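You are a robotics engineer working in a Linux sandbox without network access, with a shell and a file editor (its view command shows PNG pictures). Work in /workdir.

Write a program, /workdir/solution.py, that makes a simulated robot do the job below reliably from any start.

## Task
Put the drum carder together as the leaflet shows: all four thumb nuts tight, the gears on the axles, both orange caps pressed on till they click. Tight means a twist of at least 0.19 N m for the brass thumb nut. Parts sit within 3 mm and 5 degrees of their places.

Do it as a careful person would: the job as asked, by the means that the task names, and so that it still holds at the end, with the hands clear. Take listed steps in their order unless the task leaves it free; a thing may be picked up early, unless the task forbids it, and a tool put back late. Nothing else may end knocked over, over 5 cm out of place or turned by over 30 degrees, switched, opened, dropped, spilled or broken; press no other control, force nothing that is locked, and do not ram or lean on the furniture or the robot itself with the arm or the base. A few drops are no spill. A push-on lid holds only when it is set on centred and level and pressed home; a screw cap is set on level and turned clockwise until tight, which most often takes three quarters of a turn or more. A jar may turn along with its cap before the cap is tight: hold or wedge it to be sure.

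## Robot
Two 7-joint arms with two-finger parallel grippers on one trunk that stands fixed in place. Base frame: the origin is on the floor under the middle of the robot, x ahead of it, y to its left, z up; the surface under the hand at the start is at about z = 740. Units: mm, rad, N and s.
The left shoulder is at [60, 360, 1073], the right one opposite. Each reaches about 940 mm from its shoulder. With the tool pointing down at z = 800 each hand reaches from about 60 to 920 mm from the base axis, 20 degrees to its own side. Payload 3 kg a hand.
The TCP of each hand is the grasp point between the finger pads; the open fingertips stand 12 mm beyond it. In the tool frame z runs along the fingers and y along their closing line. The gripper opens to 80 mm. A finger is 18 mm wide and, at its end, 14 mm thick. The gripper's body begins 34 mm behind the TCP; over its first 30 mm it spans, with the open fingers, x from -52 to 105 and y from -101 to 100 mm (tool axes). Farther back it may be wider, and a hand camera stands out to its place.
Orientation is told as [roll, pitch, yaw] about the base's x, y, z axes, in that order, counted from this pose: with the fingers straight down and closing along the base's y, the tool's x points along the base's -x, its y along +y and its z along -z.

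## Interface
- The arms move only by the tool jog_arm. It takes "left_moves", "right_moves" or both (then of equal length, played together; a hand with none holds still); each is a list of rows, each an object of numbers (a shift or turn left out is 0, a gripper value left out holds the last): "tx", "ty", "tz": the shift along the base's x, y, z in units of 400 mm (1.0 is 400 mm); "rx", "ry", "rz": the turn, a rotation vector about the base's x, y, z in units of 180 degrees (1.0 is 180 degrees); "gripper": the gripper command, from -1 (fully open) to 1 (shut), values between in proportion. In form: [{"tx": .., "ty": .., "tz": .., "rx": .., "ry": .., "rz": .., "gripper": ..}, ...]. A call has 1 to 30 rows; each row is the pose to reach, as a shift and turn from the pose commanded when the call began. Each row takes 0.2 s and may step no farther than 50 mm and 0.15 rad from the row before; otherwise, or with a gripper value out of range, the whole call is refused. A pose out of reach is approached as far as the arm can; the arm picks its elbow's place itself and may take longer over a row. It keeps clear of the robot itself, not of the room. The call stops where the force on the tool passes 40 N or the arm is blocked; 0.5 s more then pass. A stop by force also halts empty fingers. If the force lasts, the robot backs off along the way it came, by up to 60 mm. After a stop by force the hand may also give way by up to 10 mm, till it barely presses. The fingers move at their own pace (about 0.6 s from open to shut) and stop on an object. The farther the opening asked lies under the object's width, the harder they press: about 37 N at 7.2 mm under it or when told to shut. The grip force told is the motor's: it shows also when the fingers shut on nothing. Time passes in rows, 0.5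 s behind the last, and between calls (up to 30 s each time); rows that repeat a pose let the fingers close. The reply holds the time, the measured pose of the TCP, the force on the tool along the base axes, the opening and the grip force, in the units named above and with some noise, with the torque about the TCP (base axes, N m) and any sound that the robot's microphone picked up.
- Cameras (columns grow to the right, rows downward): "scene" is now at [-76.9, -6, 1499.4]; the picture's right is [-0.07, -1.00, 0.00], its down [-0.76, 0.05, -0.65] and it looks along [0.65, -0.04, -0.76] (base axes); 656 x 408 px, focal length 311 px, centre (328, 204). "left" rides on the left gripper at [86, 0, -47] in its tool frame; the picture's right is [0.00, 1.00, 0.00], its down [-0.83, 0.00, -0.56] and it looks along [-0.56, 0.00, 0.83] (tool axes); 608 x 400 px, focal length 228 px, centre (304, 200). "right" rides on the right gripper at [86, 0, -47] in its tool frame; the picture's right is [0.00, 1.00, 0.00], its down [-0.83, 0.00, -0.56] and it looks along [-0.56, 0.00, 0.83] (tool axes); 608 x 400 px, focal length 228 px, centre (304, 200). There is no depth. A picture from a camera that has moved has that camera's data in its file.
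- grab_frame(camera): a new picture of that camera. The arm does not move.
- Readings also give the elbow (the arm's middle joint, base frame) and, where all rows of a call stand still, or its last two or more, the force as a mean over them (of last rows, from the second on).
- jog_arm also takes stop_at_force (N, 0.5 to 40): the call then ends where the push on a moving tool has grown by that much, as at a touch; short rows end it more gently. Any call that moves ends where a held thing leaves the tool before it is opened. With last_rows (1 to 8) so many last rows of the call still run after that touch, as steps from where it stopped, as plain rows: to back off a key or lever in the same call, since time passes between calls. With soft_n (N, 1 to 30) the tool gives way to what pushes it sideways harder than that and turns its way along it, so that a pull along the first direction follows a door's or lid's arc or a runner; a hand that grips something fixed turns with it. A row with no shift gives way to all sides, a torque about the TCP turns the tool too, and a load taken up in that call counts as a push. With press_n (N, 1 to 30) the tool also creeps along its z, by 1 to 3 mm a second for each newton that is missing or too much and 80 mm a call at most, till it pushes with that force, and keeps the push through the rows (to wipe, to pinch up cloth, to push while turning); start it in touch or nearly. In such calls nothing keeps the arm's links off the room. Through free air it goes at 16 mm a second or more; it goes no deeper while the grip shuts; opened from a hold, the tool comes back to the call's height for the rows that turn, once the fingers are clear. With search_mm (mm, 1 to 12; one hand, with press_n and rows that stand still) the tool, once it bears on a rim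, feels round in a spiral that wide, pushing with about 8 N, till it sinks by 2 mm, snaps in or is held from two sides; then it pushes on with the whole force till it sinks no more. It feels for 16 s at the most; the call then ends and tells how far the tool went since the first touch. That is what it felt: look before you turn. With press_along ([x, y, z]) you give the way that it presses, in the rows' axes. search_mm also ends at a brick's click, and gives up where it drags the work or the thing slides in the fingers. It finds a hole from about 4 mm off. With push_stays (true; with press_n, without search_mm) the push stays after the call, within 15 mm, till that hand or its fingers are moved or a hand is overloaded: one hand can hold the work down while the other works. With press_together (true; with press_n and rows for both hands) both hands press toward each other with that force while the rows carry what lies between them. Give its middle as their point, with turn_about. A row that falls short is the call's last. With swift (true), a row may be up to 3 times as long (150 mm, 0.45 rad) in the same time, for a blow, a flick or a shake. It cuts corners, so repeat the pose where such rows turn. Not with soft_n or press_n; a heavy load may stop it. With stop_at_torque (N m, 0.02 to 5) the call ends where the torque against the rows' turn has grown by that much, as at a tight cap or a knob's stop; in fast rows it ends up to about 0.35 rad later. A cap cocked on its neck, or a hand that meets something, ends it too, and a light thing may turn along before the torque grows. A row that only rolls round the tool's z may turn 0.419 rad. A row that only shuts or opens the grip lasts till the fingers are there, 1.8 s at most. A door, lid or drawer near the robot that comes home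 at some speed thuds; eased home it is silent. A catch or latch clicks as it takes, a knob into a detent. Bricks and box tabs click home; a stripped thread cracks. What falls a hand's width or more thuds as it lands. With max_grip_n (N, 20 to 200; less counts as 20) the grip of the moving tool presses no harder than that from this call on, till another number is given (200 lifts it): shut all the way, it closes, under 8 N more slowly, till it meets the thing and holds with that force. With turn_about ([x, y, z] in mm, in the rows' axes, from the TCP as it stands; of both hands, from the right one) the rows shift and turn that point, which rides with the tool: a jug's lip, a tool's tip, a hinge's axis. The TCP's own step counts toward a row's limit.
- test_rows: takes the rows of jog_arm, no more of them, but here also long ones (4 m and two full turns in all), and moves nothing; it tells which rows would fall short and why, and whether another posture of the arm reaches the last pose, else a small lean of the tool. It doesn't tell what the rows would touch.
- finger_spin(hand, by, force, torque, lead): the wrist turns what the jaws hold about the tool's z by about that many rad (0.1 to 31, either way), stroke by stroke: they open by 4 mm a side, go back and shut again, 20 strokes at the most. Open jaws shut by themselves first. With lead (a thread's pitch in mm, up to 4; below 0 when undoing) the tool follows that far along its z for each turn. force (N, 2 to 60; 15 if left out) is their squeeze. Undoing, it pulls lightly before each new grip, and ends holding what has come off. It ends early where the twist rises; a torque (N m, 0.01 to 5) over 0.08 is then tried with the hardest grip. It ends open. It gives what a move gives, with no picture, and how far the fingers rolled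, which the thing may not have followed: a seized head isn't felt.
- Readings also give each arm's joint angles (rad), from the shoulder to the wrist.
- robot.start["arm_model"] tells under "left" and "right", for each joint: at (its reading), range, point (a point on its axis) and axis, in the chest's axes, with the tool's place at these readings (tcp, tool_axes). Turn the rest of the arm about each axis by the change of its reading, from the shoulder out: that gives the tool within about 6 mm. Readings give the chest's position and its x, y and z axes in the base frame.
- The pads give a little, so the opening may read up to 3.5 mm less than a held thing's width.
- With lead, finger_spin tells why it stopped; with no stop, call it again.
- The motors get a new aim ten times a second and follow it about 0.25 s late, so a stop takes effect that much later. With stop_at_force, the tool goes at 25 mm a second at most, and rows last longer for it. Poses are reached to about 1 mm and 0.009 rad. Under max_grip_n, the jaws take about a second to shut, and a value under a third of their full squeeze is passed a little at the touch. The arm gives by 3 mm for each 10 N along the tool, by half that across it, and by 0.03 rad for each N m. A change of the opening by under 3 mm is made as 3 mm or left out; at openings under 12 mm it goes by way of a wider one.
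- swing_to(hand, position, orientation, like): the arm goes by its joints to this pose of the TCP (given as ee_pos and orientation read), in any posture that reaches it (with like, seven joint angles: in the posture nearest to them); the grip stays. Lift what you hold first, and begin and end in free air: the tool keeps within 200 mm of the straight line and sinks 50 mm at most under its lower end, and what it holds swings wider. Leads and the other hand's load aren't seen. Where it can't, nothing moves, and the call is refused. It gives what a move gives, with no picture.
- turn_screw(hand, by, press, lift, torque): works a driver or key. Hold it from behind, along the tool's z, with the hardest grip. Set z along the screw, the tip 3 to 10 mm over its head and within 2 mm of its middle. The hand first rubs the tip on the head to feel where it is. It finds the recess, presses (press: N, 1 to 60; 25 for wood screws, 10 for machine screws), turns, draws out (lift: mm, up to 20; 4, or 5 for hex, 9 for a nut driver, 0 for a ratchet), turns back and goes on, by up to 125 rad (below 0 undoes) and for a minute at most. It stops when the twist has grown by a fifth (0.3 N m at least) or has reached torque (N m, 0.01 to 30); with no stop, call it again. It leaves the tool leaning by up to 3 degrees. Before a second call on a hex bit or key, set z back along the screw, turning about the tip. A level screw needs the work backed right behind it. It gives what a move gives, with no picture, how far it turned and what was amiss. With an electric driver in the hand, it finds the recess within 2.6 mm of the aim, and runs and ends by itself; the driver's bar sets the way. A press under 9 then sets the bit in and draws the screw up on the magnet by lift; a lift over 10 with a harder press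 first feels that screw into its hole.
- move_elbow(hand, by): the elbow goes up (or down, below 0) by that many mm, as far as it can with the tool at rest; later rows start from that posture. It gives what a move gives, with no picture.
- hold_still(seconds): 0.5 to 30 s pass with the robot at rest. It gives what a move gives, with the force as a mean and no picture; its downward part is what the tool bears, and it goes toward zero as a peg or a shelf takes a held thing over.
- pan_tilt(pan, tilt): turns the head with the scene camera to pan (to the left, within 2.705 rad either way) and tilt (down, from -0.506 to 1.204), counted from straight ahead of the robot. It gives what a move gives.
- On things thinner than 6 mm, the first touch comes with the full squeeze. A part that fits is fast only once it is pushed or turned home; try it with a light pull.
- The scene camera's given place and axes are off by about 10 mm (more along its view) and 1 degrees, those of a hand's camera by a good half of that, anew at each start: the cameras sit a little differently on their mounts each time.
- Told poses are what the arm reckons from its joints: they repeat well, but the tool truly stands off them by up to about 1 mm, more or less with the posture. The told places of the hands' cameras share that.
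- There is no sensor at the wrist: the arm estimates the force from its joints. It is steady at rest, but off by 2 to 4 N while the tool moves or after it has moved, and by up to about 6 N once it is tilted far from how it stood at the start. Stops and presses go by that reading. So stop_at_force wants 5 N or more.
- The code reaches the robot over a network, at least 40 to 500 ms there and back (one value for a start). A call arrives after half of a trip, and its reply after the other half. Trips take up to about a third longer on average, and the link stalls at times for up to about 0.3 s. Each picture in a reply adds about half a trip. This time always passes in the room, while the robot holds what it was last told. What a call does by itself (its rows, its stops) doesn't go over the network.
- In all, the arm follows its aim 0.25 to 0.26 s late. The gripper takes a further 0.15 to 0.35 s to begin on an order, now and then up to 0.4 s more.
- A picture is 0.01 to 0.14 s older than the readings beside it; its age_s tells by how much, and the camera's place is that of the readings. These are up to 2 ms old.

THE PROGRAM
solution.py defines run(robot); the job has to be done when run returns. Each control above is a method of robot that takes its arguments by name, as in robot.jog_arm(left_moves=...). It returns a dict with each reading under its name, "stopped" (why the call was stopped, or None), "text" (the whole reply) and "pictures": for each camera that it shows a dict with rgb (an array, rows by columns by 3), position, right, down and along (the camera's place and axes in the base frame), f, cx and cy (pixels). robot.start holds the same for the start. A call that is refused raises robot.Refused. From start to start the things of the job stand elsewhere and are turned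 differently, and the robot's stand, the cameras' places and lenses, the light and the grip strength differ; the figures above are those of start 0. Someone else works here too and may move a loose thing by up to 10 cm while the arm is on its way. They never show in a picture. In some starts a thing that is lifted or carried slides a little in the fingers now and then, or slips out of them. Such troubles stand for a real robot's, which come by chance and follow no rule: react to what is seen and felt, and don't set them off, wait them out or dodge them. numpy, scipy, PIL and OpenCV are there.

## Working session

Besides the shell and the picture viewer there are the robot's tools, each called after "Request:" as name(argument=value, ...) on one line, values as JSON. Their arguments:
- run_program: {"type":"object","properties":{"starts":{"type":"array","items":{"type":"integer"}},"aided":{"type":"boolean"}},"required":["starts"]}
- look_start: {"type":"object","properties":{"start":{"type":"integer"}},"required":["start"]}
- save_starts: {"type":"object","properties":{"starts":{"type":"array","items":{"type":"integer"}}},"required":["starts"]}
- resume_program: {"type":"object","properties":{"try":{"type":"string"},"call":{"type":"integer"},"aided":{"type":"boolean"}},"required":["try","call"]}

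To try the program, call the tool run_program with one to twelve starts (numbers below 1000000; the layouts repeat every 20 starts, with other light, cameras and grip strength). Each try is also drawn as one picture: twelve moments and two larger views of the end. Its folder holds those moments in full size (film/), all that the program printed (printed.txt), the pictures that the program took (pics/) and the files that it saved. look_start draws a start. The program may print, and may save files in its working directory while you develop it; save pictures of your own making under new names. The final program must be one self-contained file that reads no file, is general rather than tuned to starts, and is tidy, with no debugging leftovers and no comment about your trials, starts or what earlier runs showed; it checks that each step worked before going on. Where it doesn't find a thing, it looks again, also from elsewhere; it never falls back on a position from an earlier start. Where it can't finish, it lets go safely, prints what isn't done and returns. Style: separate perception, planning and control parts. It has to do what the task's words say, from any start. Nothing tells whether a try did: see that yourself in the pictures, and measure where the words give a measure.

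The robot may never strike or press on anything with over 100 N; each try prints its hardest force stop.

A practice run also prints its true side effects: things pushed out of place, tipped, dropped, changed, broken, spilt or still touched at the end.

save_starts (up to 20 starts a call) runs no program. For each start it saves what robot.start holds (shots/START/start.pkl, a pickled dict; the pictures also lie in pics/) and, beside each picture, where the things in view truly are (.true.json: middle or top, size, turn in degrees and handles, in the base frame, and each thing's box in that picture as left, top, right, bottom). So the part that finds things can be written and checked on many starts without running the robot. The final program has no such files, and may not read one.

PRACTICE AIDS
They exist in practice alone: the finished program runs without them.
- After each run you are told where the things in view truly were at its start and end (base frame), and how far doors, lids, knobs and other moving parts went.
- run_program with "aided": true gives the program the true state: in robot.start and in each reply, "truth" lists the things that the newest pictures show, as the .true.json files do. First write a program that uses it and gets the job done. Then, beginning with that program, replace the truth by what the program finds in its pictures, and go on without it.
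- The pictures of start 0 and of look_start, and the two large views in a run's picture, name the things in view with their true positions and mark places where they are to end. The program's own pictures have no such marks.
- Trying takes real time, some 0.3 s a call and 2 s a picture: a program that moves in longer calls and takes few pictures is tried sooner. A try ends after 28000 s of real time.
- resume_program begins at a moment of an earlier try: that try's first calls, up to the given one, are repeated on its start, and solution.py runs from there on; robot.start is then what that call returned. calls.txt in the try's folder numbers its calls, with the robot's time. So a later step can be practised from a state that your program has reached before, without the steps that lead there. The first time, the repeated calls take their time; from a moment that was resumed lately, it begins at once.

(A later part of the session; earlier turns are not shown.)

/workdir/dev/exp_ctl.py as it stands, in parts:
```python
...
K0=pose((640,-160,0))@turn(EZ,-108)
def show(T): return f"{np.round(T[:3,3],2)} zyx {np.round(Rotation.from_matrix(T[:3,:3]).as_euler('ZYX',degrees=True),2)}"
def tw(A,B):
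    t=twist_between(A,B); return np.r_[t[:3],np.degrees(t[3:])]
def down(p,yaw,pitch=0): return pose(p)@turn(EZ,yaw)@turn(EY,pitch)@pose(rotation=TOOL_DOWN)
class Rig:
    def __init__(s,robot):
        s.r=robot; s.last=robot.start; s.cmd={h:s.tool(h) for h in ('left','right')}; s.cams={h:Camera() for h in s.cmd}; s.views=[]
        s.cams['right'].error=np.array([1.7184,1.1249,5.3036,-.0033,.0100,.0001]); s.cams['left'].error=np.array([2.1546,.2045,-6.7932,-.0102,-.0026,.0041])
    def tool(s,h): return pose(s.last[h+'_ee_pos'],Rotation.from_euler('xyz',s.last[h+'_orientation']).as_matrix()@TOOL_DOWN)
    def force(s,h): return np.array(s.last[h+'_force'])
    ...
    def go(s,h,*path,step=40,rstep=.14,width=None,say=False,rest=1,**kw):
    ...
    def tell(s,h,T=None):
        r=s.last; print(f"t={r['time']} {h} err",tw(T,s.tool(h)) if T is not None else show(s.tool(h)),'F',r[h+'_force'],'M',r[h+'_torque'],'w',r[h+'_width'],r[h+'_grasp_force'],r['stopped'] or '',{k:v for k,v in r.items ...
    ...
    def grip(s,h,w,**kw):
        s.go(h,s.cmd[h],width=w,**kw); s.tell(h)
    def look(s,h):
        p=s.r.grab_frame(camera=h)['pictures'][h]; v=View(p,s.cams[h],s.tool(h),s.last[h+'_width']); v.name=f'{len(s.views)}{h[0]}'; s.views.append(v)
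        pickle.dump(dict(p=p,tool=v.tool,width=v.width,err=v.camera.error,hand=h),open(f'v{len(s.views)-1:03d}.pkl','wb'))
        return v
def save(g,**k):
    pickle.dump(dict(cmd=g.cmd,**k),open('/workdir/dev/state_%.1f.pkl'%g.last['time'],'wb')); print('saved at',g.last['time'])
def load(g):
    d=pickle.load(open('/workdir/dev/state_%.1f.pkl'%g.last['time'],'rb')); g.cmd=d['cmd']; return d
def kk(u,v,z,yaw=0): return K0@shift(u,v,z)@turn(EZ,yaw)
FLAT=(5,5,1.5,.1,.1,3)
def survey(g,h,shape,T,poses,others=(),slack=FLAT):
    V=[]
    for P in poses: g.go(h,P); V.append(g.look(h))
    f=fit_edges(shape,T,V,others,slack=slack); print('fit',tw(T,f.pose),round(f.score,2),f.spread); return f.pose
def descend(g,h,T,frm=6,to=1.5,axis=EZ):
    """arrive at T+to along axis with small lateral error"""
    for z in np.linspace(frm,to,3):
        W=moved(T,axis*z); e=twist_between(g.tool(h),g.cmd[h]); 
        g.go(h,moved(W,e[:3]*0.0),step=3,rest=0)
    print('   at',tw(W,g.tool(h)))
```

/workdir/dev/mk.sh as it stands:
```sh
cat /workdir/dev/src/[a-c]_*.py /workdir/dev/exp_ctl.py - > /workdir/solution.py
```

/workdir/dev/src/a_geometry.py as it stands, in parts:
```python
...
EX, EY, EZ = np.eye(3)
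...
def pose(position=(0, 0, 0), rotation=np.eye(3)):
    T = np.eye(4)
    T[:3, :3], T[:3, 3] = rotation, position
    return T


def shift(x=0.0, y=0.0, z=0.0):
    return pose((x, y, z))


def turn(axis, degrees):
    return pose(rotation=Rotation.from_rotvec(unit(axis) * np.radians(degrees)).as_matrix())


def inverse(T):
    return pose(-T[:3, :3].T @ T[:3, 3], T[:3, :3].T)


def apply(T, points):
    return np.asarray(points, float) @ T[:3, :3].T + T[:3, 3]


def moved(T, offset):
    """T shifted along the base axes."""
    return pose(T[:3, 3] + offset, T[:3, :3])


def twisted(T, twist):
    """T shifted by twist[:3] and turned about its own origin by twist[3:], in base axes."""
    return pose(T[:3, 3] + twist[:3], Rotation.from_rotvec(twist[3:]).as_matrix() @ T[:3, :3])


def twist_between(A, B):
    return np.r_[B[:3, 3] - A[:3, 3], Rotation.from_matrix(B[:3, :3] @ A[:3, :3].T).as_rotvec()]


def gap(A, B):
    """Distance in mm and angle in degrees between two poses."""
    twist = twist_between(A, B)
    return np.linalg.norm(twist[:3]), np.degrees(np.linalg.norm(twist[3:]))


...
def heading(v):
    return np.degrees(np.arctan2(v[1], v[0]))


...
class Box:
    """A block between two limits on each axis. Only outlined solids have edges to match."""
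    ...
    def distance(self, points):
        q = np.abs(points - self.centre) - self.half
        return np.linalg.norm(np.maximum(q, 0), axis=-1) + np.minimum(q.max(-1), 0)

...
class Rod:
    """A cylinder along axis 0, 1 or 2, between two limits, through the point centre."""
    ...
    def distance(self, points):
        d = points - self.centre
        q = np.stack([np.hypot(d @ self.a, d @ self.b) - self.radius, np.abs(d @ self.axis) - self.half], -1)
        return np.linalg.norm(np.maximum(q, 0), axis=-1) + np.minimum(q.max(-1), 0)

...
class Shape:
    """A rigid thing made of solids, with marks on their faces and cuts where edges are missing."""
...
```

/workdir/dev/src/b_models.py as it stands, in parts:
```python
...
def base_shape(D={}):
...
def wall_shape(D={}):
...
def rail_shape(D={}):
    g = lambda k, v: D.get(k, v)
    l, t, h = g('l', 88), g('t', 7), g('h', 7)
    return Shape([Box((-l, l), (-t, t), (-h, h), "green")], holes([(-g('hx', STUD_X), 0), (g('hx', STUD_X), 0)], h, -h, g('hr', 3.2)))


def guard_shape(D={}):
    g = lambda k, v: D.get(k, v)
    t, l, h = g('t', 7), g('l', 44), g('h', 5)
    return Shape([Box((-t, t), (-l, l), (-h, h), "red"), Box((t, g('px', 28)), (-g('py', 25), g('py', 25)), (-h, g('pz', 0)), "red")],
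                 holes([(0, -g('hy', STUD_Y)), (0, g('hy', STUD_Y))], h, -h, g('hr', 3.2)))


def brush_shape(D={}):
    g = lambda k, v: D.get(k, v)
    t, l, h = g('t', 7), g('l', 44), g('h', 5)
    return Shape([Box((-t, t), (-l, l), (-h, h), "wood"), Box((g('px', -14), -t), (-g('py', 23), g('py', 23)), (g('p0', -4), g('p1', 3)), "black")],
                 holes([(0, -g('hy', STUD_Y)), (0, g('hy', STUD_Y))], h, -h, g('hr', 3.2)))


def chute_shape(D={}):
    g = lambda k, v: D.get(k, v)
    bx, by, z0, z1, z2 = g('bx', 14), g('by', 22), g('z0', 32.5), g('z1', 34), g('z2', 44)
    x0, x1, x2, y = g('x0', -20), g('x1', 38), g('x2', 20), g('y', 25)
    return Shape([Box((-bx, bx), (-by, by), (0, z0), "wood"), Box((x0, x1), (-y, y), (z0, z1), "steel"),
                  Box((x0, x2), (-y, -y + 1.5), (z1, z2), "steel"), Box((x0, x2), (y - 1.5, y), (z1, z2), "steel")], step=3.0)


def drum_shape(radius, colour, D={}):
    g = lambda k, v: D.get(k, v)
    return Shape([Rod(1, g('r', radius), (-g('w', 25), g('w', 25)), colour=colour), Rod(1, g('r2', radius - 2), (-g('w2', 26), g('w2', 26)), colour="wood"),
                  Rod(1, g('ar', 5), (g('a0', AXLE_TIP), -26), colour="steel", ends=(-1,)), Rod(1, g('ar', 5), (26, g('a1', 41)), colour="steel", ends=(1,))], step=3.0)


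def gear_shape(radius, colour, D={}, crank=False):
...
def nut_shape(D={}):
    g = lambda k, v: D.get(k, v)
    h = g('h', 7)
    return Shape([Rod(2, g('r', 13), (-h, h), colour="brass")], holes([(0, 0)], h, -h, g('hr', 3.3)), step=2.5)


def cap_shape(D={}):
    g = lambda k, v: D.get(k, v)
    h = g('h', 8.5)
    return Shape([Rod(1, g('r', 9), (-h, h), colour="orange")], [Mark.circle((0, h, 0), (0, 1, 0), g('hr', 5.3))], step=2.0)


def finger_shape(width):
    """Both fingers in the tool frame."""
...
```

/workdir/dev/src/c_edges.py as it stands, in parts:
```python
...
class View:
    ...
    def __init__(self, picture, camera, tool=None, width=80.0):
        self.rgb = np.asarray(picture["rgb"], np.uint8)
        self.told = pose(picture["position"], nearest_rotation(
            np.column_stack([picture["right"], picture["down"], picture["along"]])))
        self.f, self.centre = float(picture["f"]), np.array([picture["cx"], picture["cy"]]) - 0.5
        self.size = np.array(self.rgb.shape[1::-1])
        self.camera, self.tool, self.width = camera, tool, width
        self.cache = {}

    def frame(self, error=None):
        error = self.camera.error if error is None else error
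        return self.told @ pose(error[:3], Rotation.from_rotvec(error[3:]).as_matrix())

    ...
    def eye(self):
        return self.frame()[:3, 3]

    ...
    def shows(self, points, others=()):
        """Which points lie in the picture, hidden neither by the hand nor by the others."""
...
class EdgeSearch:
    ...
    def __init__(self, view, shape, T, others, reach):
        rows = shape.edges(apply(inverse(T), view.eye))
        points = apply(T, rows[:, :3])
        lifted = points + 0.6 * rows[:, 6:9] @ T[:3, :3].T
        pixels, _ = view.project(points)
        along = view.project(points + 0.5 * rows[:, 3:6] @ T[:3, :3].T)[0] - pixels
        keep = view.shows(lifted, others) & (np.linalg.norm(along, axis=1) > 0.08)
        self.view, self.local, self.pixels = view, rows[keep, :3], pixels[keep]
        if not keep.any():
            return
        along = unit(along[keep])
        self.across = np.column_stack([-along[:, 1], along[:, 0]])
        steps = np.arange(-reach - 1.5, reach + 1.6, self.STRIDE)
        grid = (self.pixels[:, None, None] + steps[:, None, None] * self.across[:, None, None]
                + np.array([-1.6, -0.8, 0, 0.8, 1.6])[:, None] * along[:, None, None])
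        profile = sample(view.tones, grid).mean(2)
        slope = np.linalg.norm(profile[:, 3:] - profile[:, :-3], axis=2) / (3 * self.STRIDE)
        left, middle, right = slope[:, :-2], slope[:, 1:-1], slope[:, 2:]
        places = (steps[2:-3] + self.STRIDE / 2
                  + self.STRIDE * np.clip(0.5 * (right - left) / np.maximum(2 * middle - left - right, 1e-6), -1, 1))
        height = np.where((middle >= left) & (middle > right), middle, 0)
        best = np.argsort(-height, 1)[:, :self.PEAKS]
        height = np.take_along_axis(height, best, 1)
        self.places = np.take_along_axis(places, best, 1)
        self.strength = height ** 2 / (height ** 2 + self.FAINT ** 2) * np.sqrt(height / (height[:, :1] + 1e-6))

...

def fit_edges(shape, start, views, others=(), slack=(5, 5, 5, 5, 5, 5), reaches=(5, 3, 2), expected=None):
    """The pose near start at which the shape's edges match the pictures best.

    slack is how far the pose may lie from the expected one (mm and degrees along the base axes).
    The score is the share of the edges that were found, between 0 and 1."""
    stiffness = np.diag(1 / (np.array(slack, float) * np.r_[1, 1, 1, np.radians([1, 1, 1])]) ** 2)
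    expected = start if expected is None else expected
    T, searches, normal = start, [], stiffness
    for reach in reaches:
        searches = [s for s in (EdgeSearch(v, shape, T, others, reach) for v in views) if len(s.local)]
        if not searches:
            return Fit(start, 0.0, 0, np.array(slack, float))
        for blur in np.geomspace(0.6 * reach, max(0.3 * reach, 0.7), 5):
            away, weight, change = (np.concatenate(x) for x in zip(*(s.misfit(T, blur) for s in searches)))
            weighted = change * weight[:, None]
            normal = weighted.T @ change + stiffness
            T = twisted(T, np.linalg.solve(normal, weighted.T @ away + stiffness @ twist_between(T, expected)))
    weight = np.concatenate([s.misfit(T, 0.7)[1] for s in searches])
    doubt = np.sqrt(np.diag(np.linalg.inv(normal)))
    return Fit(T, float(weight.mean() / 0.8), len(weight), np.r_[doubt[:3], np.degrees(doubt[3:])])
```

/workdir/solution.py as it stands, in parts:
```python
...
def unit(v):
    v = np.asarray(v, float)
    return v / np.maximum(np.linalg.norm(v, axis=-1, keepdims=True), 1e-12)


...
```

Request:
run_program(starts=[0])

```text
start 0: the program ran to its end; ended at 118 s after 86 calls; force stops 0; side effects: dc side0 is still touched; picture: runs/009_start0/film.png
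truly, at the start (base frame, mm): carder side wall middle [727.0, 132.0, 781.0], turned -18.0 degrees; green bearing rail middle [698.0, 46.0, 761.0], turned -18.0 degrees; carder side wall middle [712.0, 88.0, 781.0], turned -18.0 degrees; green bearing rail middle [686.0, 8.0, 761.0], turned -18.0 degrees; carder feed chute middle [541.0, 177.0, 769.0], turned -108.0 degrees; large carding drum middle [589.0, -349.0, 797.0], turned -108.0 degrees; small carding drum middle [405.0, -320.0, 777.0], turned -108.0 degrees; packer brush bar middle [500.0, 52.0, 759.0], turned -108.0 degrees; red drum guard middle [516.0, 104.0, 759.0], turned -108.0 degrees; large white gear middle [440.0, -131.0, 799.0], turned -108.0 degrees; black crank gear middle [395.0, -222.0, 787.0], turned -108.0 degrees; brass thumb nut middle [396.0, 17.0, 748.0], turned -128.0 degrees; brass thumb nut middle [422.0, 87.0, 748.0], turned -174.0 degrees; brass thumb nut middle [419.0, 170.0, 747.0], turned 180.0 degrees; brass thumb nut middle [494.0, -218.0, 754.0], turned -161.0 degrees; orange axle cap middle [599.0, 118.0, 755.0], turned -108.0 degrees
truly, at the end (base frame, mm): carder side wall middle [612.0, -134.0, 910.0], turned -109.0 degrees; green bearing rail middle [698.0, 46.0, 761.0], turned -18.0 degrees; carder side wall middle [712.0, 88.0, 781.0], turned -18.0 degrees; green bearing rail middle [686.0, 8.0, 761.0], turned -18.0 degrees; carder feed chute middle [541.0, 177.0, 769.0], turned -108.0 degrees; large carding drum middle [589.0, -349.0, 797.0], turned -108.0 degrees; small carding drum middle [405.0, -320.0, 777.0], turned -108.0 degrees; packer brush bar middle [500.0, 52.0, 759.0], turned -108.0 degrees; red drum guard middle [516.0, 104.0, 759.0], turned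 -108.0 degrees; large white gear middle [440.0, -131.0, 799.0], turned -108.0 degrees; black crank gear middle [395.0, -222.0, 787.0], turned -108.0 degrees; brass thumb nut middle [396.0, 17.0, 748.0], turned -128.0 degrees; brass thumb nut middle [422.0, 87.0, 748.0], turned -174.0 degrees; brass thumb nut middle [419.0, 170.0, 747.0], turned 180.0 degrees; brass thumb nut middle [494.0, -218.0, 754.0], turned -161.0 degrees; orange axle cap middle [599.0, 118.0, 755.0], turned -108.0 degrees
  0.21  0.05] [ 1.3 -1.   0.2] False
   at [-0.3   0.45  0.36  0.18 -0.11 -0.1 ]
0.7 0 -> [  0.26 -33.83  85.26] zyx [-0.1   0.21  0.05] [ 0.5  0.3 -0.7] False
   at [-0.54 -0.18 -0.34  0.18 -0.11 -0.1 ]
-0.7 0 -> [ -1.1  -34.49  85.66] zyx [-0.1   0.21  0.05] [ 1.4 -0.8 -0.1] False
   at [-0.08  0.3  -0.04  0.18 -0.11 -0.1 ]
0 0.7 -> [ -0.06 -33.82  85.76] zyx [-0.1   0.21  0.05] [1.1 0.7 0.2] False
   at [-0.05  0.87  0.56  0.18 -0.11 -0.1 ]
0 -0.7 -> [ -0.19 -34.71  85.96] zyx [-0.1   0.21  0.05] [ 0.6  0.3 -0.6] False
   at [-0.15  0.21  0.16  0.18 -0.11 -0.1 ]
t=76.2 left err [-0.05 -0.25 17.36 -0.03 -0.04 -0.22] F [1.9, -1.0, 0.5] M [0.13, 0.21, -0.19] w 13.9 36.8 stopped in row 5 (left hand): the force on the tool changed by as much as was asked; the commanded pose now lies on the row's line, as far along as the tool got {}
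1.5 0 -> [  1.81 -33.91 102.36] zyx [-0.22 -0.02  0.05] [ 1.9 -1.   0.5] True
   at [-0.24  0.35 -1.04  0.18 -0.11 -0.1 ]
t=83.3 left err [-0.24  0.2  17.16  0.18 -0.11 -0.1 ] F [0.2, -0.2, 0.3] M [-0.02, -0.03, -0.06] w 13.9 36.9 stopped in row 4 (left hand): the force on the tool changed by as much as was asked; the commanded pose now lies on the row's line, as far along as the tool got {}
0 1.5 -> [ -0.27 -32.73 102.16] zyx [-0.1   0.21  0.05] [ 0.2 -0.2  0.3] True
   at [ 0.01  0.76 -0.34 -0.32 -0.    0.41]
-1.5 0 -> [ -1.16 -33.38  84.77] zyx [ 0.41 -0.42  0.1 ] [-1.  -0.1 -0.3] False
   at [-0.09  0.82 -0.64 -0.32 -0.    0.41]
t=99.6 left err [ 0.    0.66 16.76  0.29 -0.33  0.64] F [0.1, 0.0, 0.9] M [0.07, -0.08, 0.07] w 13.9 37.3 stopped in row 4 (left hand): the force on the tool changed by as much as was asked; the commanded pose now lies on the row's line, as far along as the tool got {}
0 -1.5 -> [ -0.95 -35.48 101.76] zyx [0.64 0.38 0.22] [0.1 0.  0.9] True
   at [ 0.   -0.13  0.26 -0.21  0.69 -0.28]
t=106.7 left err [ 0.4   0.01 17.26  0.08  0.47 -0.16] F [-0.8, 0.6, 0.9] M [-0.07, -0.11, 0.0] w 13.9 37.3 stopped in row 4 (left hand): the force on the tool changed by as much as was asked; the commanded pose now lies on the row's line, as far along as the tool got {}
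2.3 0 -> [  2.28 -34.06 102.26] zyx [-0.16 -0.08 -0.47] [-0.8  0.6  0.9] True
   at [ 0.08  0.08 -0.04 -0.52 -0.05 -0.16]
0 0 -> [  0.09 -34.04  85.27] zyx [-0.16 -0.48  0.22] [ 1.1  0.5 -0.5] False
inhand [-0.38 -0.21  0.32  0.42  0.17  0.17] 0.8414856217788059
base [-0.18  0.08  0.06 -0.04 -0.01  0.05] 0.8338529340897517 [0.12 0.13 0.3  0.07 0.08 0.08]
```

```bash
cd /workdir; head -20 runs/009_start0/printed.txt; sed -n 1,20p runs/009_start0/calls.txt
```

```text
fit [ 0.58 -0.14 -0.65 -0.03 -0.03 -0.23] 0.83 [0.06 0.06 0.14 0.08 0.07 0.05]
t=13.1 left err [726.5 131.2 804.3] zyx [161.61   0.   180.  ] F [1.1, 1.9, -0.6] M [0.05, 0.06, 0.07] w 13.9 36.7  {}
H [-0.32 -0.23 23.95] zyx [179.83   0.03 179.98]
inhand [-0.31 -0.75  0.89  0.15  0.31  0.1 ] 0.8160570102044626
base [-0.91 -1.46 -0.78 -0.14 -0.01 -0.25] 0.8405381442514134 [0.08 0.08 0.18 0.05 0.06 0.05]
saved at 23.8
   at [-0.12 -0.02 -0.44  0.18 -0.11 -0.1 ]
0 0 -> [ -0.25 -33.89  84.96] zyx [-0.1   0.21  0.05] [ 1.3 -1.   0.2] False
   at [-0.3   0.45  0.36  0.18 -0.11 -0.1 ]
0.7 0 -> [  0.26 -33.83  85.26] zyx [-0.1   0.21  0.05] [ 0.5  0.3 -0.7] False
   at [-0.54 -0.18 -0.34  0.18 -0.11 -0.1 ]
-0.7 0 -> [ -1.1  -34.49  85.66] zyx [-0.1   0.21  0.05] [ 1.4 -0.8 -0.1] False
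   at [-0.08  0.3  -0.04  0.18 -0.11 -0.1 ]
0 0.7 -> [ -0.06 -33.82  85.76] zyx [-0.1   0.21  0.05] [1.1 0.7 0.2] False
   at [-0.05  0.87  0.56  0.18 -0.11 -0.1 ]
0 -0.7 -> [ -0.19 -34.71  85.96] zyx [-0.1   0.21  0.05] [ 0.6  0.3 -0.6] False
   at [-0.15  0.21  0.16  0.18 -0.11 -0.1 ]
t=76.2 left err [-0.05 -0.25 17.36 -0.03 -0.04 -0.22] F [1.9, -1.0, 0.5] M [0.13, 0.21, -0.19] w 13.9 36.8 stopped in row 5 (left hand): the force on the tool changed by as much as was asked; the commanded pose now lies on the row's line, as far along as the tool got {}
1.5 0 -> [  1.81 -33.91 102.36] zyx [-0.22 -0.02  0.05] [ 1.9 -1.   0.5] True
   at [-0.24  0.35 -1.04  0.18 -0.11 -0.1 ]
1 2.4 s jog_arm
2 4.3 s jog_arm
3 5.7 s jog_arm
4 6.0 s grab_frame
5 7.4 s jog_arm
6 7.7 s grab_frame
7 9.1 s jog_arm
8 9.4 s grab_frame
9 11.6 s jog_arm
10 13.1 s jog_arm
11 14.9 s jog_arm
12 16.7 s jog_arm
13 16.9 s grab_frame
14 20.4 s jog_arm
15 20.8 s grab_frame
16 22.3 s jog_arm
17 22.5 s grab_frame
18 23.8 s jog_arm
19 24.1 s grab_frame
20 25.5 s jog_arm
```

```bash
cd /workdir; python3 - <<'EOF'
import re
p='dev/src/c_edges.py'; s=open(p).read()
s=s.replace("        self.cache = {}\n","        self.carried, self.cache = [], {}\n")
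s=s.replace("keep = view.shows(lifted, others) &","others = list(others) + [load for load in view.carried if load[0] is not shape]\n        keep = view.shows(lifted, others) &")
s=s.replace("reaches=(5, 3, 2), expected=None):","reaches=(5, 3, 2), expected=None, axes=np.eye(3)):")
s=s.replace("""    stiffness = np.diag(1 / (np.array(slack, float) * np.r_[1, 1, 1, np.radians([1, 1, 1])]) ** 2)
""","""    axes = np.kron(np.eye(2), axes)
    stiffness = axes @ np.diag(1 / (np.array(slack, float) * np.r_[1, 1, 1, np.radians([1, 1, 1])]) ** 2) @ axes.T
""")
s=s.replace("doubt = np.sqrt(np.diag(np.linalg.inv(normal)))","doubt = np.sqrt(np.diag(axes.T @ np.linalg.inv(normal) @ axes))")
open(p,'w').write(s)
p='dev/src/b_models.py'; s=open(p).read()
s+='''

def hand_shape(width):
    """The fingers, the gripper's body, its camera and the wrist in the tool frame."""
    return Shape(finger_shape(width).solids + [
        Box((-21, 21), (-101, 101), (-50, -34)), Box((-26, 26), (-102, 102), (-75, -50)),
        Box((-32, 32), (-102, 102), (-104, -75)), Box((-52, -26), (-18, 18), (-82, -45)),
        Box((78, 107), (-15, 15), (-84, -49)), Box((26, 78), (-15, 15), (-110, -60)),
        Rod(2, 48, (-150, -104)), Rod(2, 85, (-260, -150))])
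'''
open(p,'w').write(s)
p='dev/exp_ctl.py'; s=open(p).read()
s=s.replace("v.name=f'{len(s.views)}{h[0]}'; s.views.append(v)","v.name=f'{len(s.views)}{h[0]}'; s.views.append(v); v.carried=[(SH[s.held[h][0]],v.tool@s.held[h][1])] if s.held.get(h) else []")
s=s.replace("s.views=[]\n","s.views=[]; s.held={}\n")
s=s[:s.index('def save(g')]
s+='''
def kk(u,v,z,yaw=0): return K0@shift(u,v,z)@turn(EZ,yaw)
FLAT=(5,5,1.5,.1,.1,3)
wall=wall_shape
SH=dict(base=base_shape(),wall0=wall_shape(),wall1=wall_shape(),rail0=rail_shape(),rail1=rail_shape(),guard=guard_shape(),brush=brush_shape(),chute=chute_shape(),
  large=drum_shape(42,'red',dict(r2=40.5,w2=25.5)),small=drum_shape(16,'blue',dict(r2=14.5,w2=25.5)),white=gear_shape(46,'white'),black=gear_shape(23,'black',crank=True),cap0=cap_shape(),cap1=cap_shape(),
  nut0=nut_shape(),nut1=nut_shape(),nut2=nut_shape(),nut3=nut_shape())
P0=dict(base=kk(-17.8,-0.2,766.5),wall0=kk(-303.4,-8,781,90),wall1=kk(-257.4,-8,781,90),rail0=kk(-212.3,-8,761,90),rail1=kk(-172.2,-8,761,90),guard=kk(-222,-199,759),brush=kk(-154.2,-199,759),
  chute=kk(-298,-198.4,747),large=kk(194.7,36,796.5),small=kk(224.3,-148.2,777),white=kk(34.3,-198.5,799.3),black=kk(134.1,-198.8,799.2),cap0=kk(-250.8,-124.8,755.7),cap1=kk(-200.9,-125,755.7),
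  nut0=shift(494,-218,754),nut1=shift(419,170,747),nut2=shift(422,87,748),nut3=shift(396,17,748))
def top(x,y,z,yaw=0,pitch=0): return down((x,y,z),yaw,pitch)
PARK=dict(left=down((420,450,1050),0),right=down((420,-450,1050),0))
class Job(Rig):
    def __init__(s,robot):
        Rig.__init__(s,robot); s.P=dict(P0); s.seat={}
        f='/workdir/dev/state_%.1f.pkl'%s.last['time']
        if s.last['time']>0: s.__dict__.update(pickle.load(open(f,'rb')))
    def save(s,tag):
        pickle.dump({k:getattr(s,k) for k in ('cmd','P','seat','held')},open('/workdir/dev/state_%.1f.pkl'%s.last['time'],'wb')); print('== saved',tag,'at',s.last['time'])
    def others(s,*ex): return [(SH[k],s.P[k]) for k in s.P if k not in ex and k not in [v[0] for v in s.held.values() if v]]
    def setbase(s,B):
        s.P['base']=B
        for k,S in s.seat.items(): s.P[k]=B@S
    def clear(s,T,w,*ex):
        hs=hand_shape(w); back=inverse(T); out=[]
        for k in s.P:
            if k not in ex: out.append((round(float(hs.distance(apply(back@s.P[k],SH[k].points)).min()),1),k))
        out.append((round(float(apply(T,hs.points)[:,2].min()-747),1),'board'))
        return sorted(out)[:3]
    def high(s,h,T,z=960,**kw):
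        c=s.cmd[h]; z=max(z,T[2,3]); path=[]
        if c[2,3]<z: path.append(moved(c,[0,0,z-c[2,3]]))
        a=heading(-c[:3,0]); b=heading(-T[:3,0]); lo=-215 if h=='left' else -120
        a=(a-lo)%360+lo; b=(b-lo)%360+lo
        U=moved(T,[0,0,z-T[2,3]])
        if abs(a-b)>150:
            A=path[-1] if path else c; path.append(down((A[:3,3]+U[:3,3])/2,(a+b)/2))
        s.go(h,*path,U,T,**kw)
        if gap(s.tool(h),T)[0]>5: print('SHORT',s.last['text']); raise SystemExit
    def refit(s,h,k,poses,slack=FLAT):
        V=[]
        for T in poses: s.go(h,T); V.append(s.look(h))
        f=fit_edges(SH[k],s.P[k],V,s.others(k),slack=slack,axes=s.P[k][:3,:3]); print('  fit',k,tw(s.P[k],f.pose),round(f.score,2),f.count,f.spread)
        s.P[k]=f.pose
        if k=='base': s.setbase(f.pose)
        elif k in s.seat: s.seat[k]=inverse(s.P['base'])@f.pose; print('  seat',k,show(s.seat[k]))
    def inhand(s,h,slack=(2,.05,2,.05,2,.05)):
        k,H=s.held[h]; v=s.look(h); f=fit_edges(SH[k],v.tool@H,[v],slack=slack,axes=v.tool[:3,:3]); N=inverse(v.tool)@f.pose
        print('  inhand',k,tw(H,N),round(f.score,2),f.count,f.spread); return N
    def pick(s,h,k,G,w,slack=FLAT,lift=150,hs=(2,.05,2,.05,2,.05)):
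        T=s.P[k]@G; print('PICK',k,h,s.clear(T,w,k))
        s.high(h,moved(T,[0,0,80]),width=w)
        s.refit(h,k,[moved(T,[0,0,80]+T[:3,1]*45),moved(T,[0,0,80]-T[:3,1]*45),moved(T,[0,0,45])],slack)
        T=s.P[k]@G; s.go(h,moved(T,[0,0,15]),step=15); s.go(h,T,step=5,stop_at_force=10); print('  at',tw(T,s.tool(h))); s.grip(h,0)
        H=inverse(s.tool(h))@s.P[k]; t=twist_between(inverse(G),H); N=twisted(inverse(G),t*[1,0,1,0,1,0]); print('  grasp err',tw(inverse(G),H))
        s.held[h]=(k,N); s.go(h,moved(T,[0,0,30]),step=8); s.go(h,moved(T,[0,0,lift])); s.tell(h)
        s.held[h]=(k,s.inhand(h,hs))
    def where(s,h): return inverse(s.P['base'])@s.tool(h)@s.held[h][1]
    def arrive(s,h,at,z0,z1):
        """at(z): tool pose; walks in while cancelling lateral error"""
        s.go(h,at(z0),step=15)
        for z in np.linspace(z0,z1,3)[1:]:
            T=at(z); W=T@s.held[h][1]
            now=s.tool(h); N=pose(W[:3,3],now[:3,:3]@s.held[h][1][:3,:3])@inverse(s.held[h][1])
            s.go(h,pose(N[:3,3],s.cmd[h][:3,:3]),step=2,rest=0)
        print('  arrived',show(s.where(h)))
    def put(s,h,k,S,entry,w,way=EZ,short=0,hover=25,look='base',force=8):
        H=s.held[h][1]; at=lambda z: s.P['base']@moved(S,way*z)@inverse(H)
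        print('PUT',k,s.clear(at(short),w,k),s.clear(at(entry+hover),w,k))
        T=at(entry+hover); s.high(h,T)
        s.refit(h,look,[moved(T,[0,0,25]+T[:3,1]*40),moved(T,[0,0,25]-T[:3,1]*40),at(entry+12)],slack=FLAT if look=='base' else (2,2,1,1,.1,1))
        if look!='base': S=s.seat[look]@shift(0,S[1,3],0)
        s.inhand(h); s.arrive(h,at,entry+8,entry+2)
        for dx,dy in ((0,0),(.9,0),(-.9,0),(0,.9),(0,-.9)):
            a,b=(EX,EY) if way[2] else (EX,EZ); off=s.P['base'][:3,:3]@(a*dx+b*dy)
            if dx or dy: s.go(h,moved(at(entry+3),off),step=3)
            st=s.go(h,moved(at(short-2 if not short else short),off),step=3,stop_at_force=force); d=(s.where(h)[:3,3]-S[:3,3])@way; print('  depth',round(d,1),show(s.where(h)),s.force(h))
            if d<entry-3 or d<short+1.5: break
        else: raise SystemExit
        return S
    def let(s,h,k,S,w,back=None):
        s.grip(h,w); s.held[h]=None; s.seat[k]=S; s.setbase(s.P['base'])
        c=s.cmd[h]; s.go(h,moved(c,[0,0,30] if back is None else back),step=10); s.go(h,moved(s.cmd[h],[0,0,30]))
        s.refit(h,k,[s.cmd[h],moved(s.cmd[h],[0,0,20]+c[:3,1]*50)],slack=(2,2,3,2,2,2)); s.save(k)
    def park(s,h): s.high(h,PARK[h],z=1000,width=80)
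'''
open(p,'w').write(s)
EOF
sh dev/mk.sh <<'EOF'
def run(robot):
    g=Job(robot)
    g.park('right')
    h='left'; S=shift(0,-34,31); g.pick(h,'wall0',top(0,0,24),32); g.put(h,'wall0',S,102,26); g.let(h,'wall0',S,26)
    g.park(h)
    h='right'; S=shift(0,34,31); g.pick(h,'wall1',top(-16,0,24,180,-10),32); g.put(h,'wall1',S,102,26); g.let(h,'wall1',S,26)
    g.park(h)
    h='left'; S=shift(-102,0,0); g.pick(h,'chute',top(-8,0,42),70); g.put(h,'chute',S,12,62,hover=75); g.let(h,'chute',S,62)
    g.park(h)
    h='right'; S=shift(-51,0,56.5); g.pick(h,'small',top(0,0,2,90),62,slack=(5,5,1.5,1,.01,3),hs=(2,.05,2,.05,2,.05)); g.put(h,'small',S,27,52,hover=50); g.let(h,'small',S,52)
    S=shift(18,0,56.5); g.pick(h,'large',top(0,0,28,180),74,slack=(5,5,1.5,1,.01,3),hs=(2,.05,2,.05,.01,.05)); g.put(h,'large',S,53,64,hover=50); g.let(h,'large',S,64)
EOF
```

```text
(no output)
```

Request:
run_program(starts=[0])

```text
start 0: the program ran to its end; ended at 51 s after 35 calls; force stops 0; side effects: none; picture: runs/010_start0/film.png
truly, at the start (base frame, mm): carder side wall middle [727.0, 132.0, 781.0], turned -18.0 degrees; green bearing rail middle [698.0, 46.0, 761.0], turned -18.0 degrees; carder side wall middle [712.0, 88.0, 781.0], turned -18.0 degrees; green bearing rail middle [686.0, 8.0, 761.0], turned -18.0 degrees; carder feed chute middle [541.0, 177.0, 769.0], turned -108.0 degrees; large carding drum middle [589.0, -349.0, 797.0], turned -108.0 degrees; small carding drum middle [405.0, -320.0, 777.0], turned -108.0 degrees; packer brush bar middle [500.0, 52.0, 759.0], turned -108.0 degrees; red drum guard middle [516.0, 104.0, 759.0], turned -108.0 degrees; large white gear middle [440.0, -131.0, 799.0], turned -108.0 degrees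; black crank gear middle [395.0, -222.0, 787.0], turned -108.0 degrees; brass thumb nut middle [396.0, 17.0, 748.0], turned -128.0 degrees; brass thumb nut middle [422.0, 87.0, 748.0], turned -174.0 degrees; brass thumb nut middle [419.0, 170.0, 747.0], turned 180.0 degrees; brass thumb nut middle [494.0, -218.0, 754.0], turned -161.0 degrees; orange axle cap middle [599.0, 118.0, 755.0], turned -108.0 degrees
truly, at the end (base frame, mm): carder side wall middle [612.0, -134.0, 799.0], turned -108.0 degrees; green bearing rail middle [698.0, 46.0, 761.0], turned -18.0 degrees; carder side wall middle [712.0, 88.0, 781.0], turned -18.0 degrees; green bearing rail middle [686.0, 8.0, 761.0], turned -18.0 degrees; carder feed chute middle [541.0, 177.0, 769.0], turned -108.0 degrees; large carding drum middle [589.0, -349.0, 797.0], turned -108.0 degrees; small carding drum middle [405.0, -320.0, 777.0], turned -108.0 degrees; packer brush bar middle [500.0, 52.0, 759.0], turned -108.0 degrees; red drum guard middle [516.0, 104.0, 759.0], turned -108.0 degrees; large white gear middle [440.0, -131.0, 799.0], turned -108.0 degrees; black crank gear middle [395.0, -222.0, 787.0], turned -108.0 degrees; brass thumb nut middle [396.0, 17.0, 748.0], turned -128.0 degrees; brass thumb nut middle [422.0, 87.0, 748.0], turned -174.0 degrees; brass thumb nut middle [419.0, 170.0, 747.0], turned 180.0 degrees; brass thumb nut middle [494.0, -218.0, 754.0], turned -161.0 degrees; orange axle cap middle [599.0, 118.0, 755.0], turned -108.0 degrees
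PICK wall0 left [(3.0, 'wall1'), (46.0, 'board'), (59.6, 'rail0')]
  fit wall0 [ 0.68 -0.23 -1.   -0.03 -0.04 -0.25] 0.8 438 [0.06 0.06 0.13 0.08 0.07 0.05]
  at [-0.61 -0.41 -0.1   0.14  0.    0.26]
t=15.6 left err [726.6 130.9 804.1] zyx [161.61   0.   179.83] F [1.8, 0.5, 0.3] M [0.0, 0.04, 0.04] w 13.9 37.2  {}
  grasp err [-0.25 -0.1   0.1   0.19 -0.04 -0.14]
t=19.0 left err [727.1 131.  954.4] zyx [161.49   0.   179.89] F [0.0, -1.2, -1.1] M [0.09, 0.06, 0.06] w 13.9 37.0  {}
  inhand wall0 [ 0.14 -0.09 -0.03 -0.03 -0.04 -0.05] 0.55 99 [0.06 0.04 0.16 0.05 0.1  0.04]
PUT wall0 [(2.2, 'base'), (61.3, 'white'), (62.5, 'board')] [(94.3, 'base'), (151.7, 'white'), (189.5, 'board')]
  fit base [-1.31 -2.23 -0.17 -0.14  0.01 -0.21] 0.82 721 [0.08 0.07 0.18 0.06 0.06 0.04]
  inhand wall0 [-0.53 -0.01 -0.07 -0.    0.02  0.02] 0.84 97 [0.05 0.04 0.14 0.05 0.11 0.04]
  arrived [  0.19 -34.02 135.01] zyx [ 0.15 -0.18  0.  ]
  depth 0.7 [ -0.35 -33.68  31.71] zyx [ 0.15 -0.06 -0.11] [0.4 3.  4.9]
t=43.5 left err [ 612.3 -134.2  822.1] zyx [ 71.88   0.11 180.  ] F [1.4, 0.3, 1.4] M [0.09, 0.12, -0.02] w 25.7 0.2  {}
  fit wall0 [-0.18 -0.81  0.54  0.16  0.53  0.06] 0.82 253 [0.1  0.1  0.21 0.18 0.15 0.07]
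  seat wall0 [  0.82 -33.92  31.54] zyx [ 0.06 -0.02 -0.55]
== saved wall0 at 49.0
SHORT time: 51.2
left_ee_pos: [658.0, -149.1, 1040.4]
left_orientation: [-0.004, -0.003, -1.888]
left_force: [0.6, 0.3, 0.0]
left_torque: [-0.01, 0.0, -0.01]
left_width: 79.4
left_grasp_force: 0.1
left_joint angles: [0.593, 1.073, 0.38, 0.494, -0.328, 1.606, -1.117]
left_elbow: [303.0, 159.1, 1155.9]
left hand out of reach, approached as far as the arm can: row 4 (row 4: the arm is stretched; short by 10.0 mm and 0.0 rad)
right_ee_pos: [419.8, -449.9, 1049.7]
right_orientation: [0.0, 0.0, 0.002]
right_force: [0.3, 0.1, 0.0]
right_torque: [0.06, 0.05, -0.06]
right_width: 80.0
right_grasp_force: 0.1
right_joint angles: [-0.089, -0.532, -0.15, 2.648, -0.089, 1.023, -0.173]
right_elbow: [-31.0, -364.0, 1387.0]
left joints allow a turn about the tool's z of: [2.443, -3.316]
chest position: [0.0, 0.2, 1073.1]
chest axes: [[1.0, 0.0, 0.0], [0.0, 1.0, -0.0001], [0.0, 0.0001, 1.0]]
head pan, tilt: [-0.068, 0.862]
```

```bash
cd /workdir; cat > dev/last.sh <<'EOF'
cut -c1-${W:-210} $(ls -d /workdir/runs/*/ | tail -1)printed.txt
EOF
sh dev/last.sh
```

```text
PICK wall0 left [(3.0, 'wall1'), (46.0, 'board'), (59.6, 'rail0')]
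  fit wall0 [ 0.68 -0.23 -1.   -0.03 -0.04 -0.25] 0.8 438 [0.06 0.06 0.13 0.08 0.07 0.05]
  at [-0.61 -0.41 -0.1   0.14  0.    0.26]
t=15.6 left err [726.6 130.9 804.1] zyx [161.61   0.   179.83] F [1.8, 0.5, 0.3] M [0.0, 0.04, 0.04] w 13.9 37.2  {}
  grasp err [-0.25 -0.1   0.1   0.19 -0.04 -0.14]
t=19.0 left err [727.1 131.  954.4] zyx [161.49   0.   179.89] F [0.0, -1.2, -1.1] M [0.09, 0.06, 0.06] w 13.9 37.0  {}
  inhand wall0 [ 0.14 -0.09 -0.03 -0.03 -0.04 -0.05] 0.55 99 [0.06 0.04 0.16 0.05 0.1  0.04]
PUT wall0 [(2.2, 'base'), (61.3, 'white'), (62.5, 'board')] [(94.3, 'base'), (151.7, 'white'), (189.5, 'board')]
  fit base [-1.31 -2.23 -0.17 -0.14  0.01 -0.21] 0.82 721 [0.08 0.07 0.18 0.06 0.06 0.04]
  inhand wall0 [-0.53 -0.01 -0.07 -0.    0.02  0.02] 0.84 97 [0.05 0.04 0.14 0.05 0.11 0.04]
  arrived [  0.19 -34.02 135.01] zyx [ 0.15 -0.18  0.  ]
  depth 0.7 [ -0.35 -33.68  31.71] zyx [ 0.15 -0.06 -0.11] [0.4 3.  4.9]
t=43.5 left err [ 612.3 -134.2  822.1] zyx [ 71.88   0.11 180.  ] F [1.4, 0.3, 1.4] M [0.09, 0.12, -0.02] w 25.7 0.2  {}
  fit wall0 [-0.18 -0.81  0.54  0.16  0.53  0.06] 0.82 253 [0.1  0.1  0.21 0.18 0.15 0.07]
  seat wall0 [  0.82 -33.92  31.54] zyx [ 0.06 -0.02 -0.55]
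== saved wall0 at 49.0
SHORT time: 51.2
left_ee_pos: [658.0, -149.1, 1040.4]
left_orientation: [-0.004, -0.003, -1.888]
left_force: [0.6, 0.3, 0.0]
left_torque: [-0.01, 0.0, -0.01]
left_width: 79.4
left_grasp_force: 0.1
left_joint angles: [0.593, 1.073, 0.38, 0.494, -0.328, 1.606, -1.117]
left_elbow: [303.0, 159.1, 1155.9]
left hand out of reach, approached as far as the arm can: row 4 (row 4: the arm is stretched; short by 10.0 mm and 0.0 rad)
right_ee_pos: [419.8, -449.9, 1049.7]
right_orientation: [0.0, 0.0, 0.002]
right_force: [0.3, 0.1, 0.0]
right_torque: [0.06, 0.05, -0.06]
right_width: 80.0
right_grasp_force: 0.1
right_joint angles: [-0.089, -0.532, -0.15, 2.648, -0.089, 1.023, -0.173]
right_elbow: [-31.0, -364.0, 1387.0]
left joints allow a turn about the tool's z of: [2.443, -3.316]
chest position: [0.0, 0.2, 1073.1]
chest axes: [[1.0, 0.0, 0.0], [0.0, 1.0, -0.0001], [0.0, 0.0001, 1.0]]
head pan, tilt: [-0.068, 0.862]
```

```bash
cd /workdir; grep -n " 49.0 " runs/010_start0/calls.txt; python3 - <<'EOF'
p='dev/exp_ctl.py'; s=open(p).read()
s=s.replace("""        s.go(h,*path,U,T,**kw)
""","""        s.go(h,*path,U,T,**kw)
        if gap(s.tool(h),T)[0]>5: print('short once'); s.go(h,T,**kw)
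""")
s=s.replace("moved(s.cmd[h],[0,0,20]+c[:3,1]*50)]","moved(s.cmd[h],[-45,0,20])]")
s=s.replace("[moved(T,[0,0,25]+T[:3,1]*40),moved(T,[0,0,25]-T[:3,1]*40),at(entry+12)]","[moved(T,[-45,0,25]),moved(T,[-10,45 if h=='left' else -45,25]),at(entry+max(12,hover-13))]")
s=s.replace("[moved(T,[0,0,80]+T[:3,1]*45),moved(T,[0,0,80]-T[:3,1]*45),moved(T,[0,0,45])]","[moved(T,[-45,0,80]),moved(T,[-10,45 if h=='left' else -45,80]),moved(T,[0,0,45])]")
open(p,'w').write(s)
EOF
sh dev/mk.sh <<'EOF'
def run(robot):
    g=Job(robot)
    g.park('left')
    h='right'; S=shift(0,34,31); g.pick(h,'wall1',top(-16,0,24,180,-10),32); g.put(h,'wall1',S,102,26); g.let(h,'wall1',S,26)
    g.park(h)
    h='left'; S=shift(-102,0,0); g.pick(h,'chute',top(-8,0,42),70); g.put(h,'chute',S,12,62,hover=75); g.let(h,'chute',S,62)
    g.park(h)
    h='right'; S=shift(-51,0,56.5); g.pick(h,'small',top(0,0,2,90),62,slack=(5,5,1.5,1,.01,3),hs=(2,.05,2,.05,2,.05)); g.put(h,'small',S,27,52,hover=50); g.let(h,'small',S,52)
    S=shift(18,0,56.5); g.pick(h,'large',top(0,0,28,180),74,slack=(5,5,1.5,1,.01,3),hs=(2,.05,2,.05,.01,.05)); g.put(h,'large',S,53,64,hover=50); g.let(h,'large',S,64)
EOF
```

```text
33:33 49.0 s jog_arm
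```

Request:
resume_program(try="010_start0", call=33)

```text
start 0: the program ran to its end; ended at 54 s after 2 calls; force stops 0; side effects: none; picture: runs/011_start0/film.png
truly, at the start (base frame, mm): carder side wall middle [727.0, 132.0, 781.0], turned -18.0 degrees; green bearing rail middle [698.0, 46.0, 761.0], turned -18.0 degrees; carder side wall middle [712.0, 88.0, 781.0], turned -18.0 degrees; green bearing rail middle [686.0, 8.0, 761.0], turned -18.0 degrees; carder feed chute middle [541.0, 177.0, 769.0], turned -108.0 degrees; large carding drum middle [589.0, -349.0, 797.0], turned -108.0 degrees; small carding drum middle [405.0, -320.0, 777.0], turned -108.0 degrees; packer brush bar middle [500.0, 52.0, 759.0], turned -108.0 degrees; red drum guard middle [516.0, 104.0, 759.0], turned -108.0 degrees; large white gear middle [440.0, -131.0, 799.0], turned -108.0 degrees; black crank gear middle [395.0, -222.0, 787.0], turned -108.0 degrees; brass thumb nut middle [396.0, 17.0, 748.0], turned -128.0 degrees; brass thumb nut middle [422.0, 87.0, 748.0], turned -174.0 degrees; brass thumb nut middle [419.0, 170.0, 747.0], turned 180.0 degrees; brass thumb nut middle [494.0, -218.0, 754.0], turned -161.0 degrees; orange axle cap middle [599.0, 118.0, 755.0], turned -108.0 degrees
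truly, at the end (base frame, mm): carder side wall middle [612.0, -134.0, 799.0], turned -108.0 degrees; green bearing rail middle [698.0, 46.0, 761.0], turned -18.0 degrees; carder side wall middle [712.0, 88.0, 781.0], turned -18.0 degrees; green bearing rail middle [686.0, 8.0, 761.0], turned -18.0 degrees; carder feed chute middle [541.0, 177.0, 769.0], turned -108.0 degrees; large carding drum middle [589.0, -349.0, 797.0], turned -108.0 degrees; small carding drum middle [405.0, -320.0, 777.0], turned -108.0 degrees; packer brush bar middle [500.0, 52.0, 759.0], turned -108.0 degrees; red drum guard middle [516.0, 104.0, 759.0], turned -108.0 degrees; large white gear middle [440.0, -131.0, 799.0], turned -108.0 degrees; black crank gear middle [395.0, -222.0, 787.0], turned -108.0 degrees; brass thumb nut middle [396.0, 17.0, 748.0], turned -128.0 degrees; brass thumb nut middle [422.0, 87.0, 748.0], turned -174.0 degrees; brass thumb nut middle [419.0, 170.0, 747.0], turned 180.0 degrees; brass thumb nut middle [494.0, -218.0, 754.0], turned -161.0 degrees; orange axle cap middle [599.0, 118.0, 755.0], turned -108.0 degrees
short once
SHORT time: 53.6
left_ee_pos: [653.0, -132.0, 1050.9]
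left_orientation: [-0.002, 0.002, -1.824]
left_force: [0.2, -0.7, -0.2]
left_torque: [0.14, 0.07, 0.05]
left_width: 79.4
left_grasp_force: 0.0
left_joint angles: [0.686, 1.251, 0.11, 0.101, -0.108, 1.792, -1.127]
left_elbow: [306.1, 147.0, 1095.1]
left hand out of reach, approached as far as the arm can: row 1 (row 1: joint 4 at its end (1 is at the shoulder); short by 38.0 mm and 0.105 rad)
right_ee_pos: [420.0, -449.8, 1049.6]
right_orientation: [0.0, 0.0, 0.002]
right_force: [-0.1, 0.2, -0.5]
right_torque: [0.0, -0.14, -0.06]
right_width: 80.0
right_grasp_force: 0.1
right_joint angles: [-0.089, -0.532, -0.15, 2.648, -0.089, 1.023, -0.173]
right_elbow: [-31.0, -363.8, 1386.9]
left joints allow a turn about the tool's z of: [2.443, -3.142]
chest position: [0.0, 0.1, 1073.1]
chest axes: [[1.0, 0.0, 0.0], [0.0, 1.0, 0.0], [0.0, 0.0, 1.0]]
head pan, tilt: [-0.068, 0.862]
```

```bash
cd /workdir; python3 - <<'EOF'
p='dev/exp_ctl.py'; s=open(p).read()
s=s.replace("""class Job(Rig):""","""SHOULDER=dict(left=np.array([60,360,1073.]),right=np.array([60,-360,1073.]))
def stretch(h,T):
    q=apply(inverse(T),SHOULDER[h]); return np.hypot(np.hypot(q[0],q[1])-88,q[2]+210.4)
def pull(h,T):
    while stretch(h,T)>680: T=moved(T,unit((SHOULDER[h]-T[:3,3])*[1,1,0])*3)
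    return T
class Job(Rig):""")
s=s.replace("for T in poses: s.go(h,T); V.append(s.look(h))","for T in poses: s.go(h,pull(h,T)); V.append(s.look(h))")
s=s.replace("path.append(moved(c,[0,0,z-c[2,3]]))","path.append(pull(h,moved(c,[0,0,z-c[2,3]])))")
s=s.replace("U=moved(T,[0,0,z-T[2,3]])","U=pull(h,moved(T,[0,0,z-T[2,3]]))")
s=s.replace("print('PICK',k,h,s.clear(T,w,k))","print('PICK',k,h,s.clear(T,w,k),round(stretch(h,T)))")
s=s.replace("s.clear(at(entry+hover),w,k))","s.clear(at(entry+hover),w,k),round(stretch(h,at(0))))")
s=s.replace("print('SHORT',s.last['text'])","print('SHORT',s.last[h+'_joint angles'],s.last['text'][-600:])")
open(p,'w').write(s)
EOF
sh dev/mk.sh <<'EOF'
def run(robot):
    g=Job(robot)
    g.park('right')
    h='left'; S=shift(0,-34,31); g.pick(h,'wall0',top(0,0,24),32); g.put(h,'wall0',S,102,26); g.let(h,'wall0',S,26)
    g.park('left')
    h='right'; S=shift(0,34,31); g.pick(h,'wall1',top(-16,0,24,180,10),32); g.put(h,'wall1',S,102,26); g.let(h,'wall1',S,26)
    g.park(h)
    h='left'; S=shift(-102,0,0); g.pick(h,'chute',top(-8,0,42),70); g.put(h,'chute',S,12,62,hover=75); g.let(h,'chute',S,62)
    g.park(h)
    h='right'; S=shift(-51,0,56.5); g.pick(h,'small',top(0,0,2,90),62,slack=(5,5,1.5,1,.01,3),hs=(2,.05,2,.05,2,.05)); g.put(h,'small',S,27,52,hover=50); g.let(h,'small',S,52)
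    S=shift(18,0,56.5); g.pick(h,'large',top(0,0,28,180),74,slack=(5,5,1.5,1,.01,3),hs=(2,.05,2,.05,.01,.05)); g.put(h,'large',S,53,64,hover=50); g.let(h,'large',S,64)
EOF
python3 -c "
exec(open('solution.py').read())
for p in (-10,10): print(p,stretch('right',P0['wall1']@top(-16,0,24,180,p)),stretch('right',P0['base']@shift(0,34,31)@top(-16,0,24,180,p)))
g=Job.__new__(Job); g.P=dict(P0); print(g.clear(P0['base']@shift(0,34,31)@top(-16,0,24,180,10),26))
"
```

```text
-10 717.6477635253389 554.2207903383018
10 675.7268679236271 597.3397677791979
[(-3.9, 'base'), (61.1, 'board'), (114.5, 'rail1')]
```

```bash
cd /workdir; sed -i 's/top(-16,0,24,180,10)/top(0,0,24,180,15)/' solution.py
python3 -c "
exec(open('solution.py').read())
G=top(0,0,24,180,15); print(stretch('right',P0['wall1']@G),stretch('right',P0['base']@shift(0,34,31)@G))
g=Job.__new__(Job); g.P=dict(P0); print(g.clear(P0['base']@shift(0,34,31)@G,26))
"
```

```text
676.0196626025319 599.2174469357532
[(6.4, 'base'), (60.6, 'board'), (115.7, 'large')]
```

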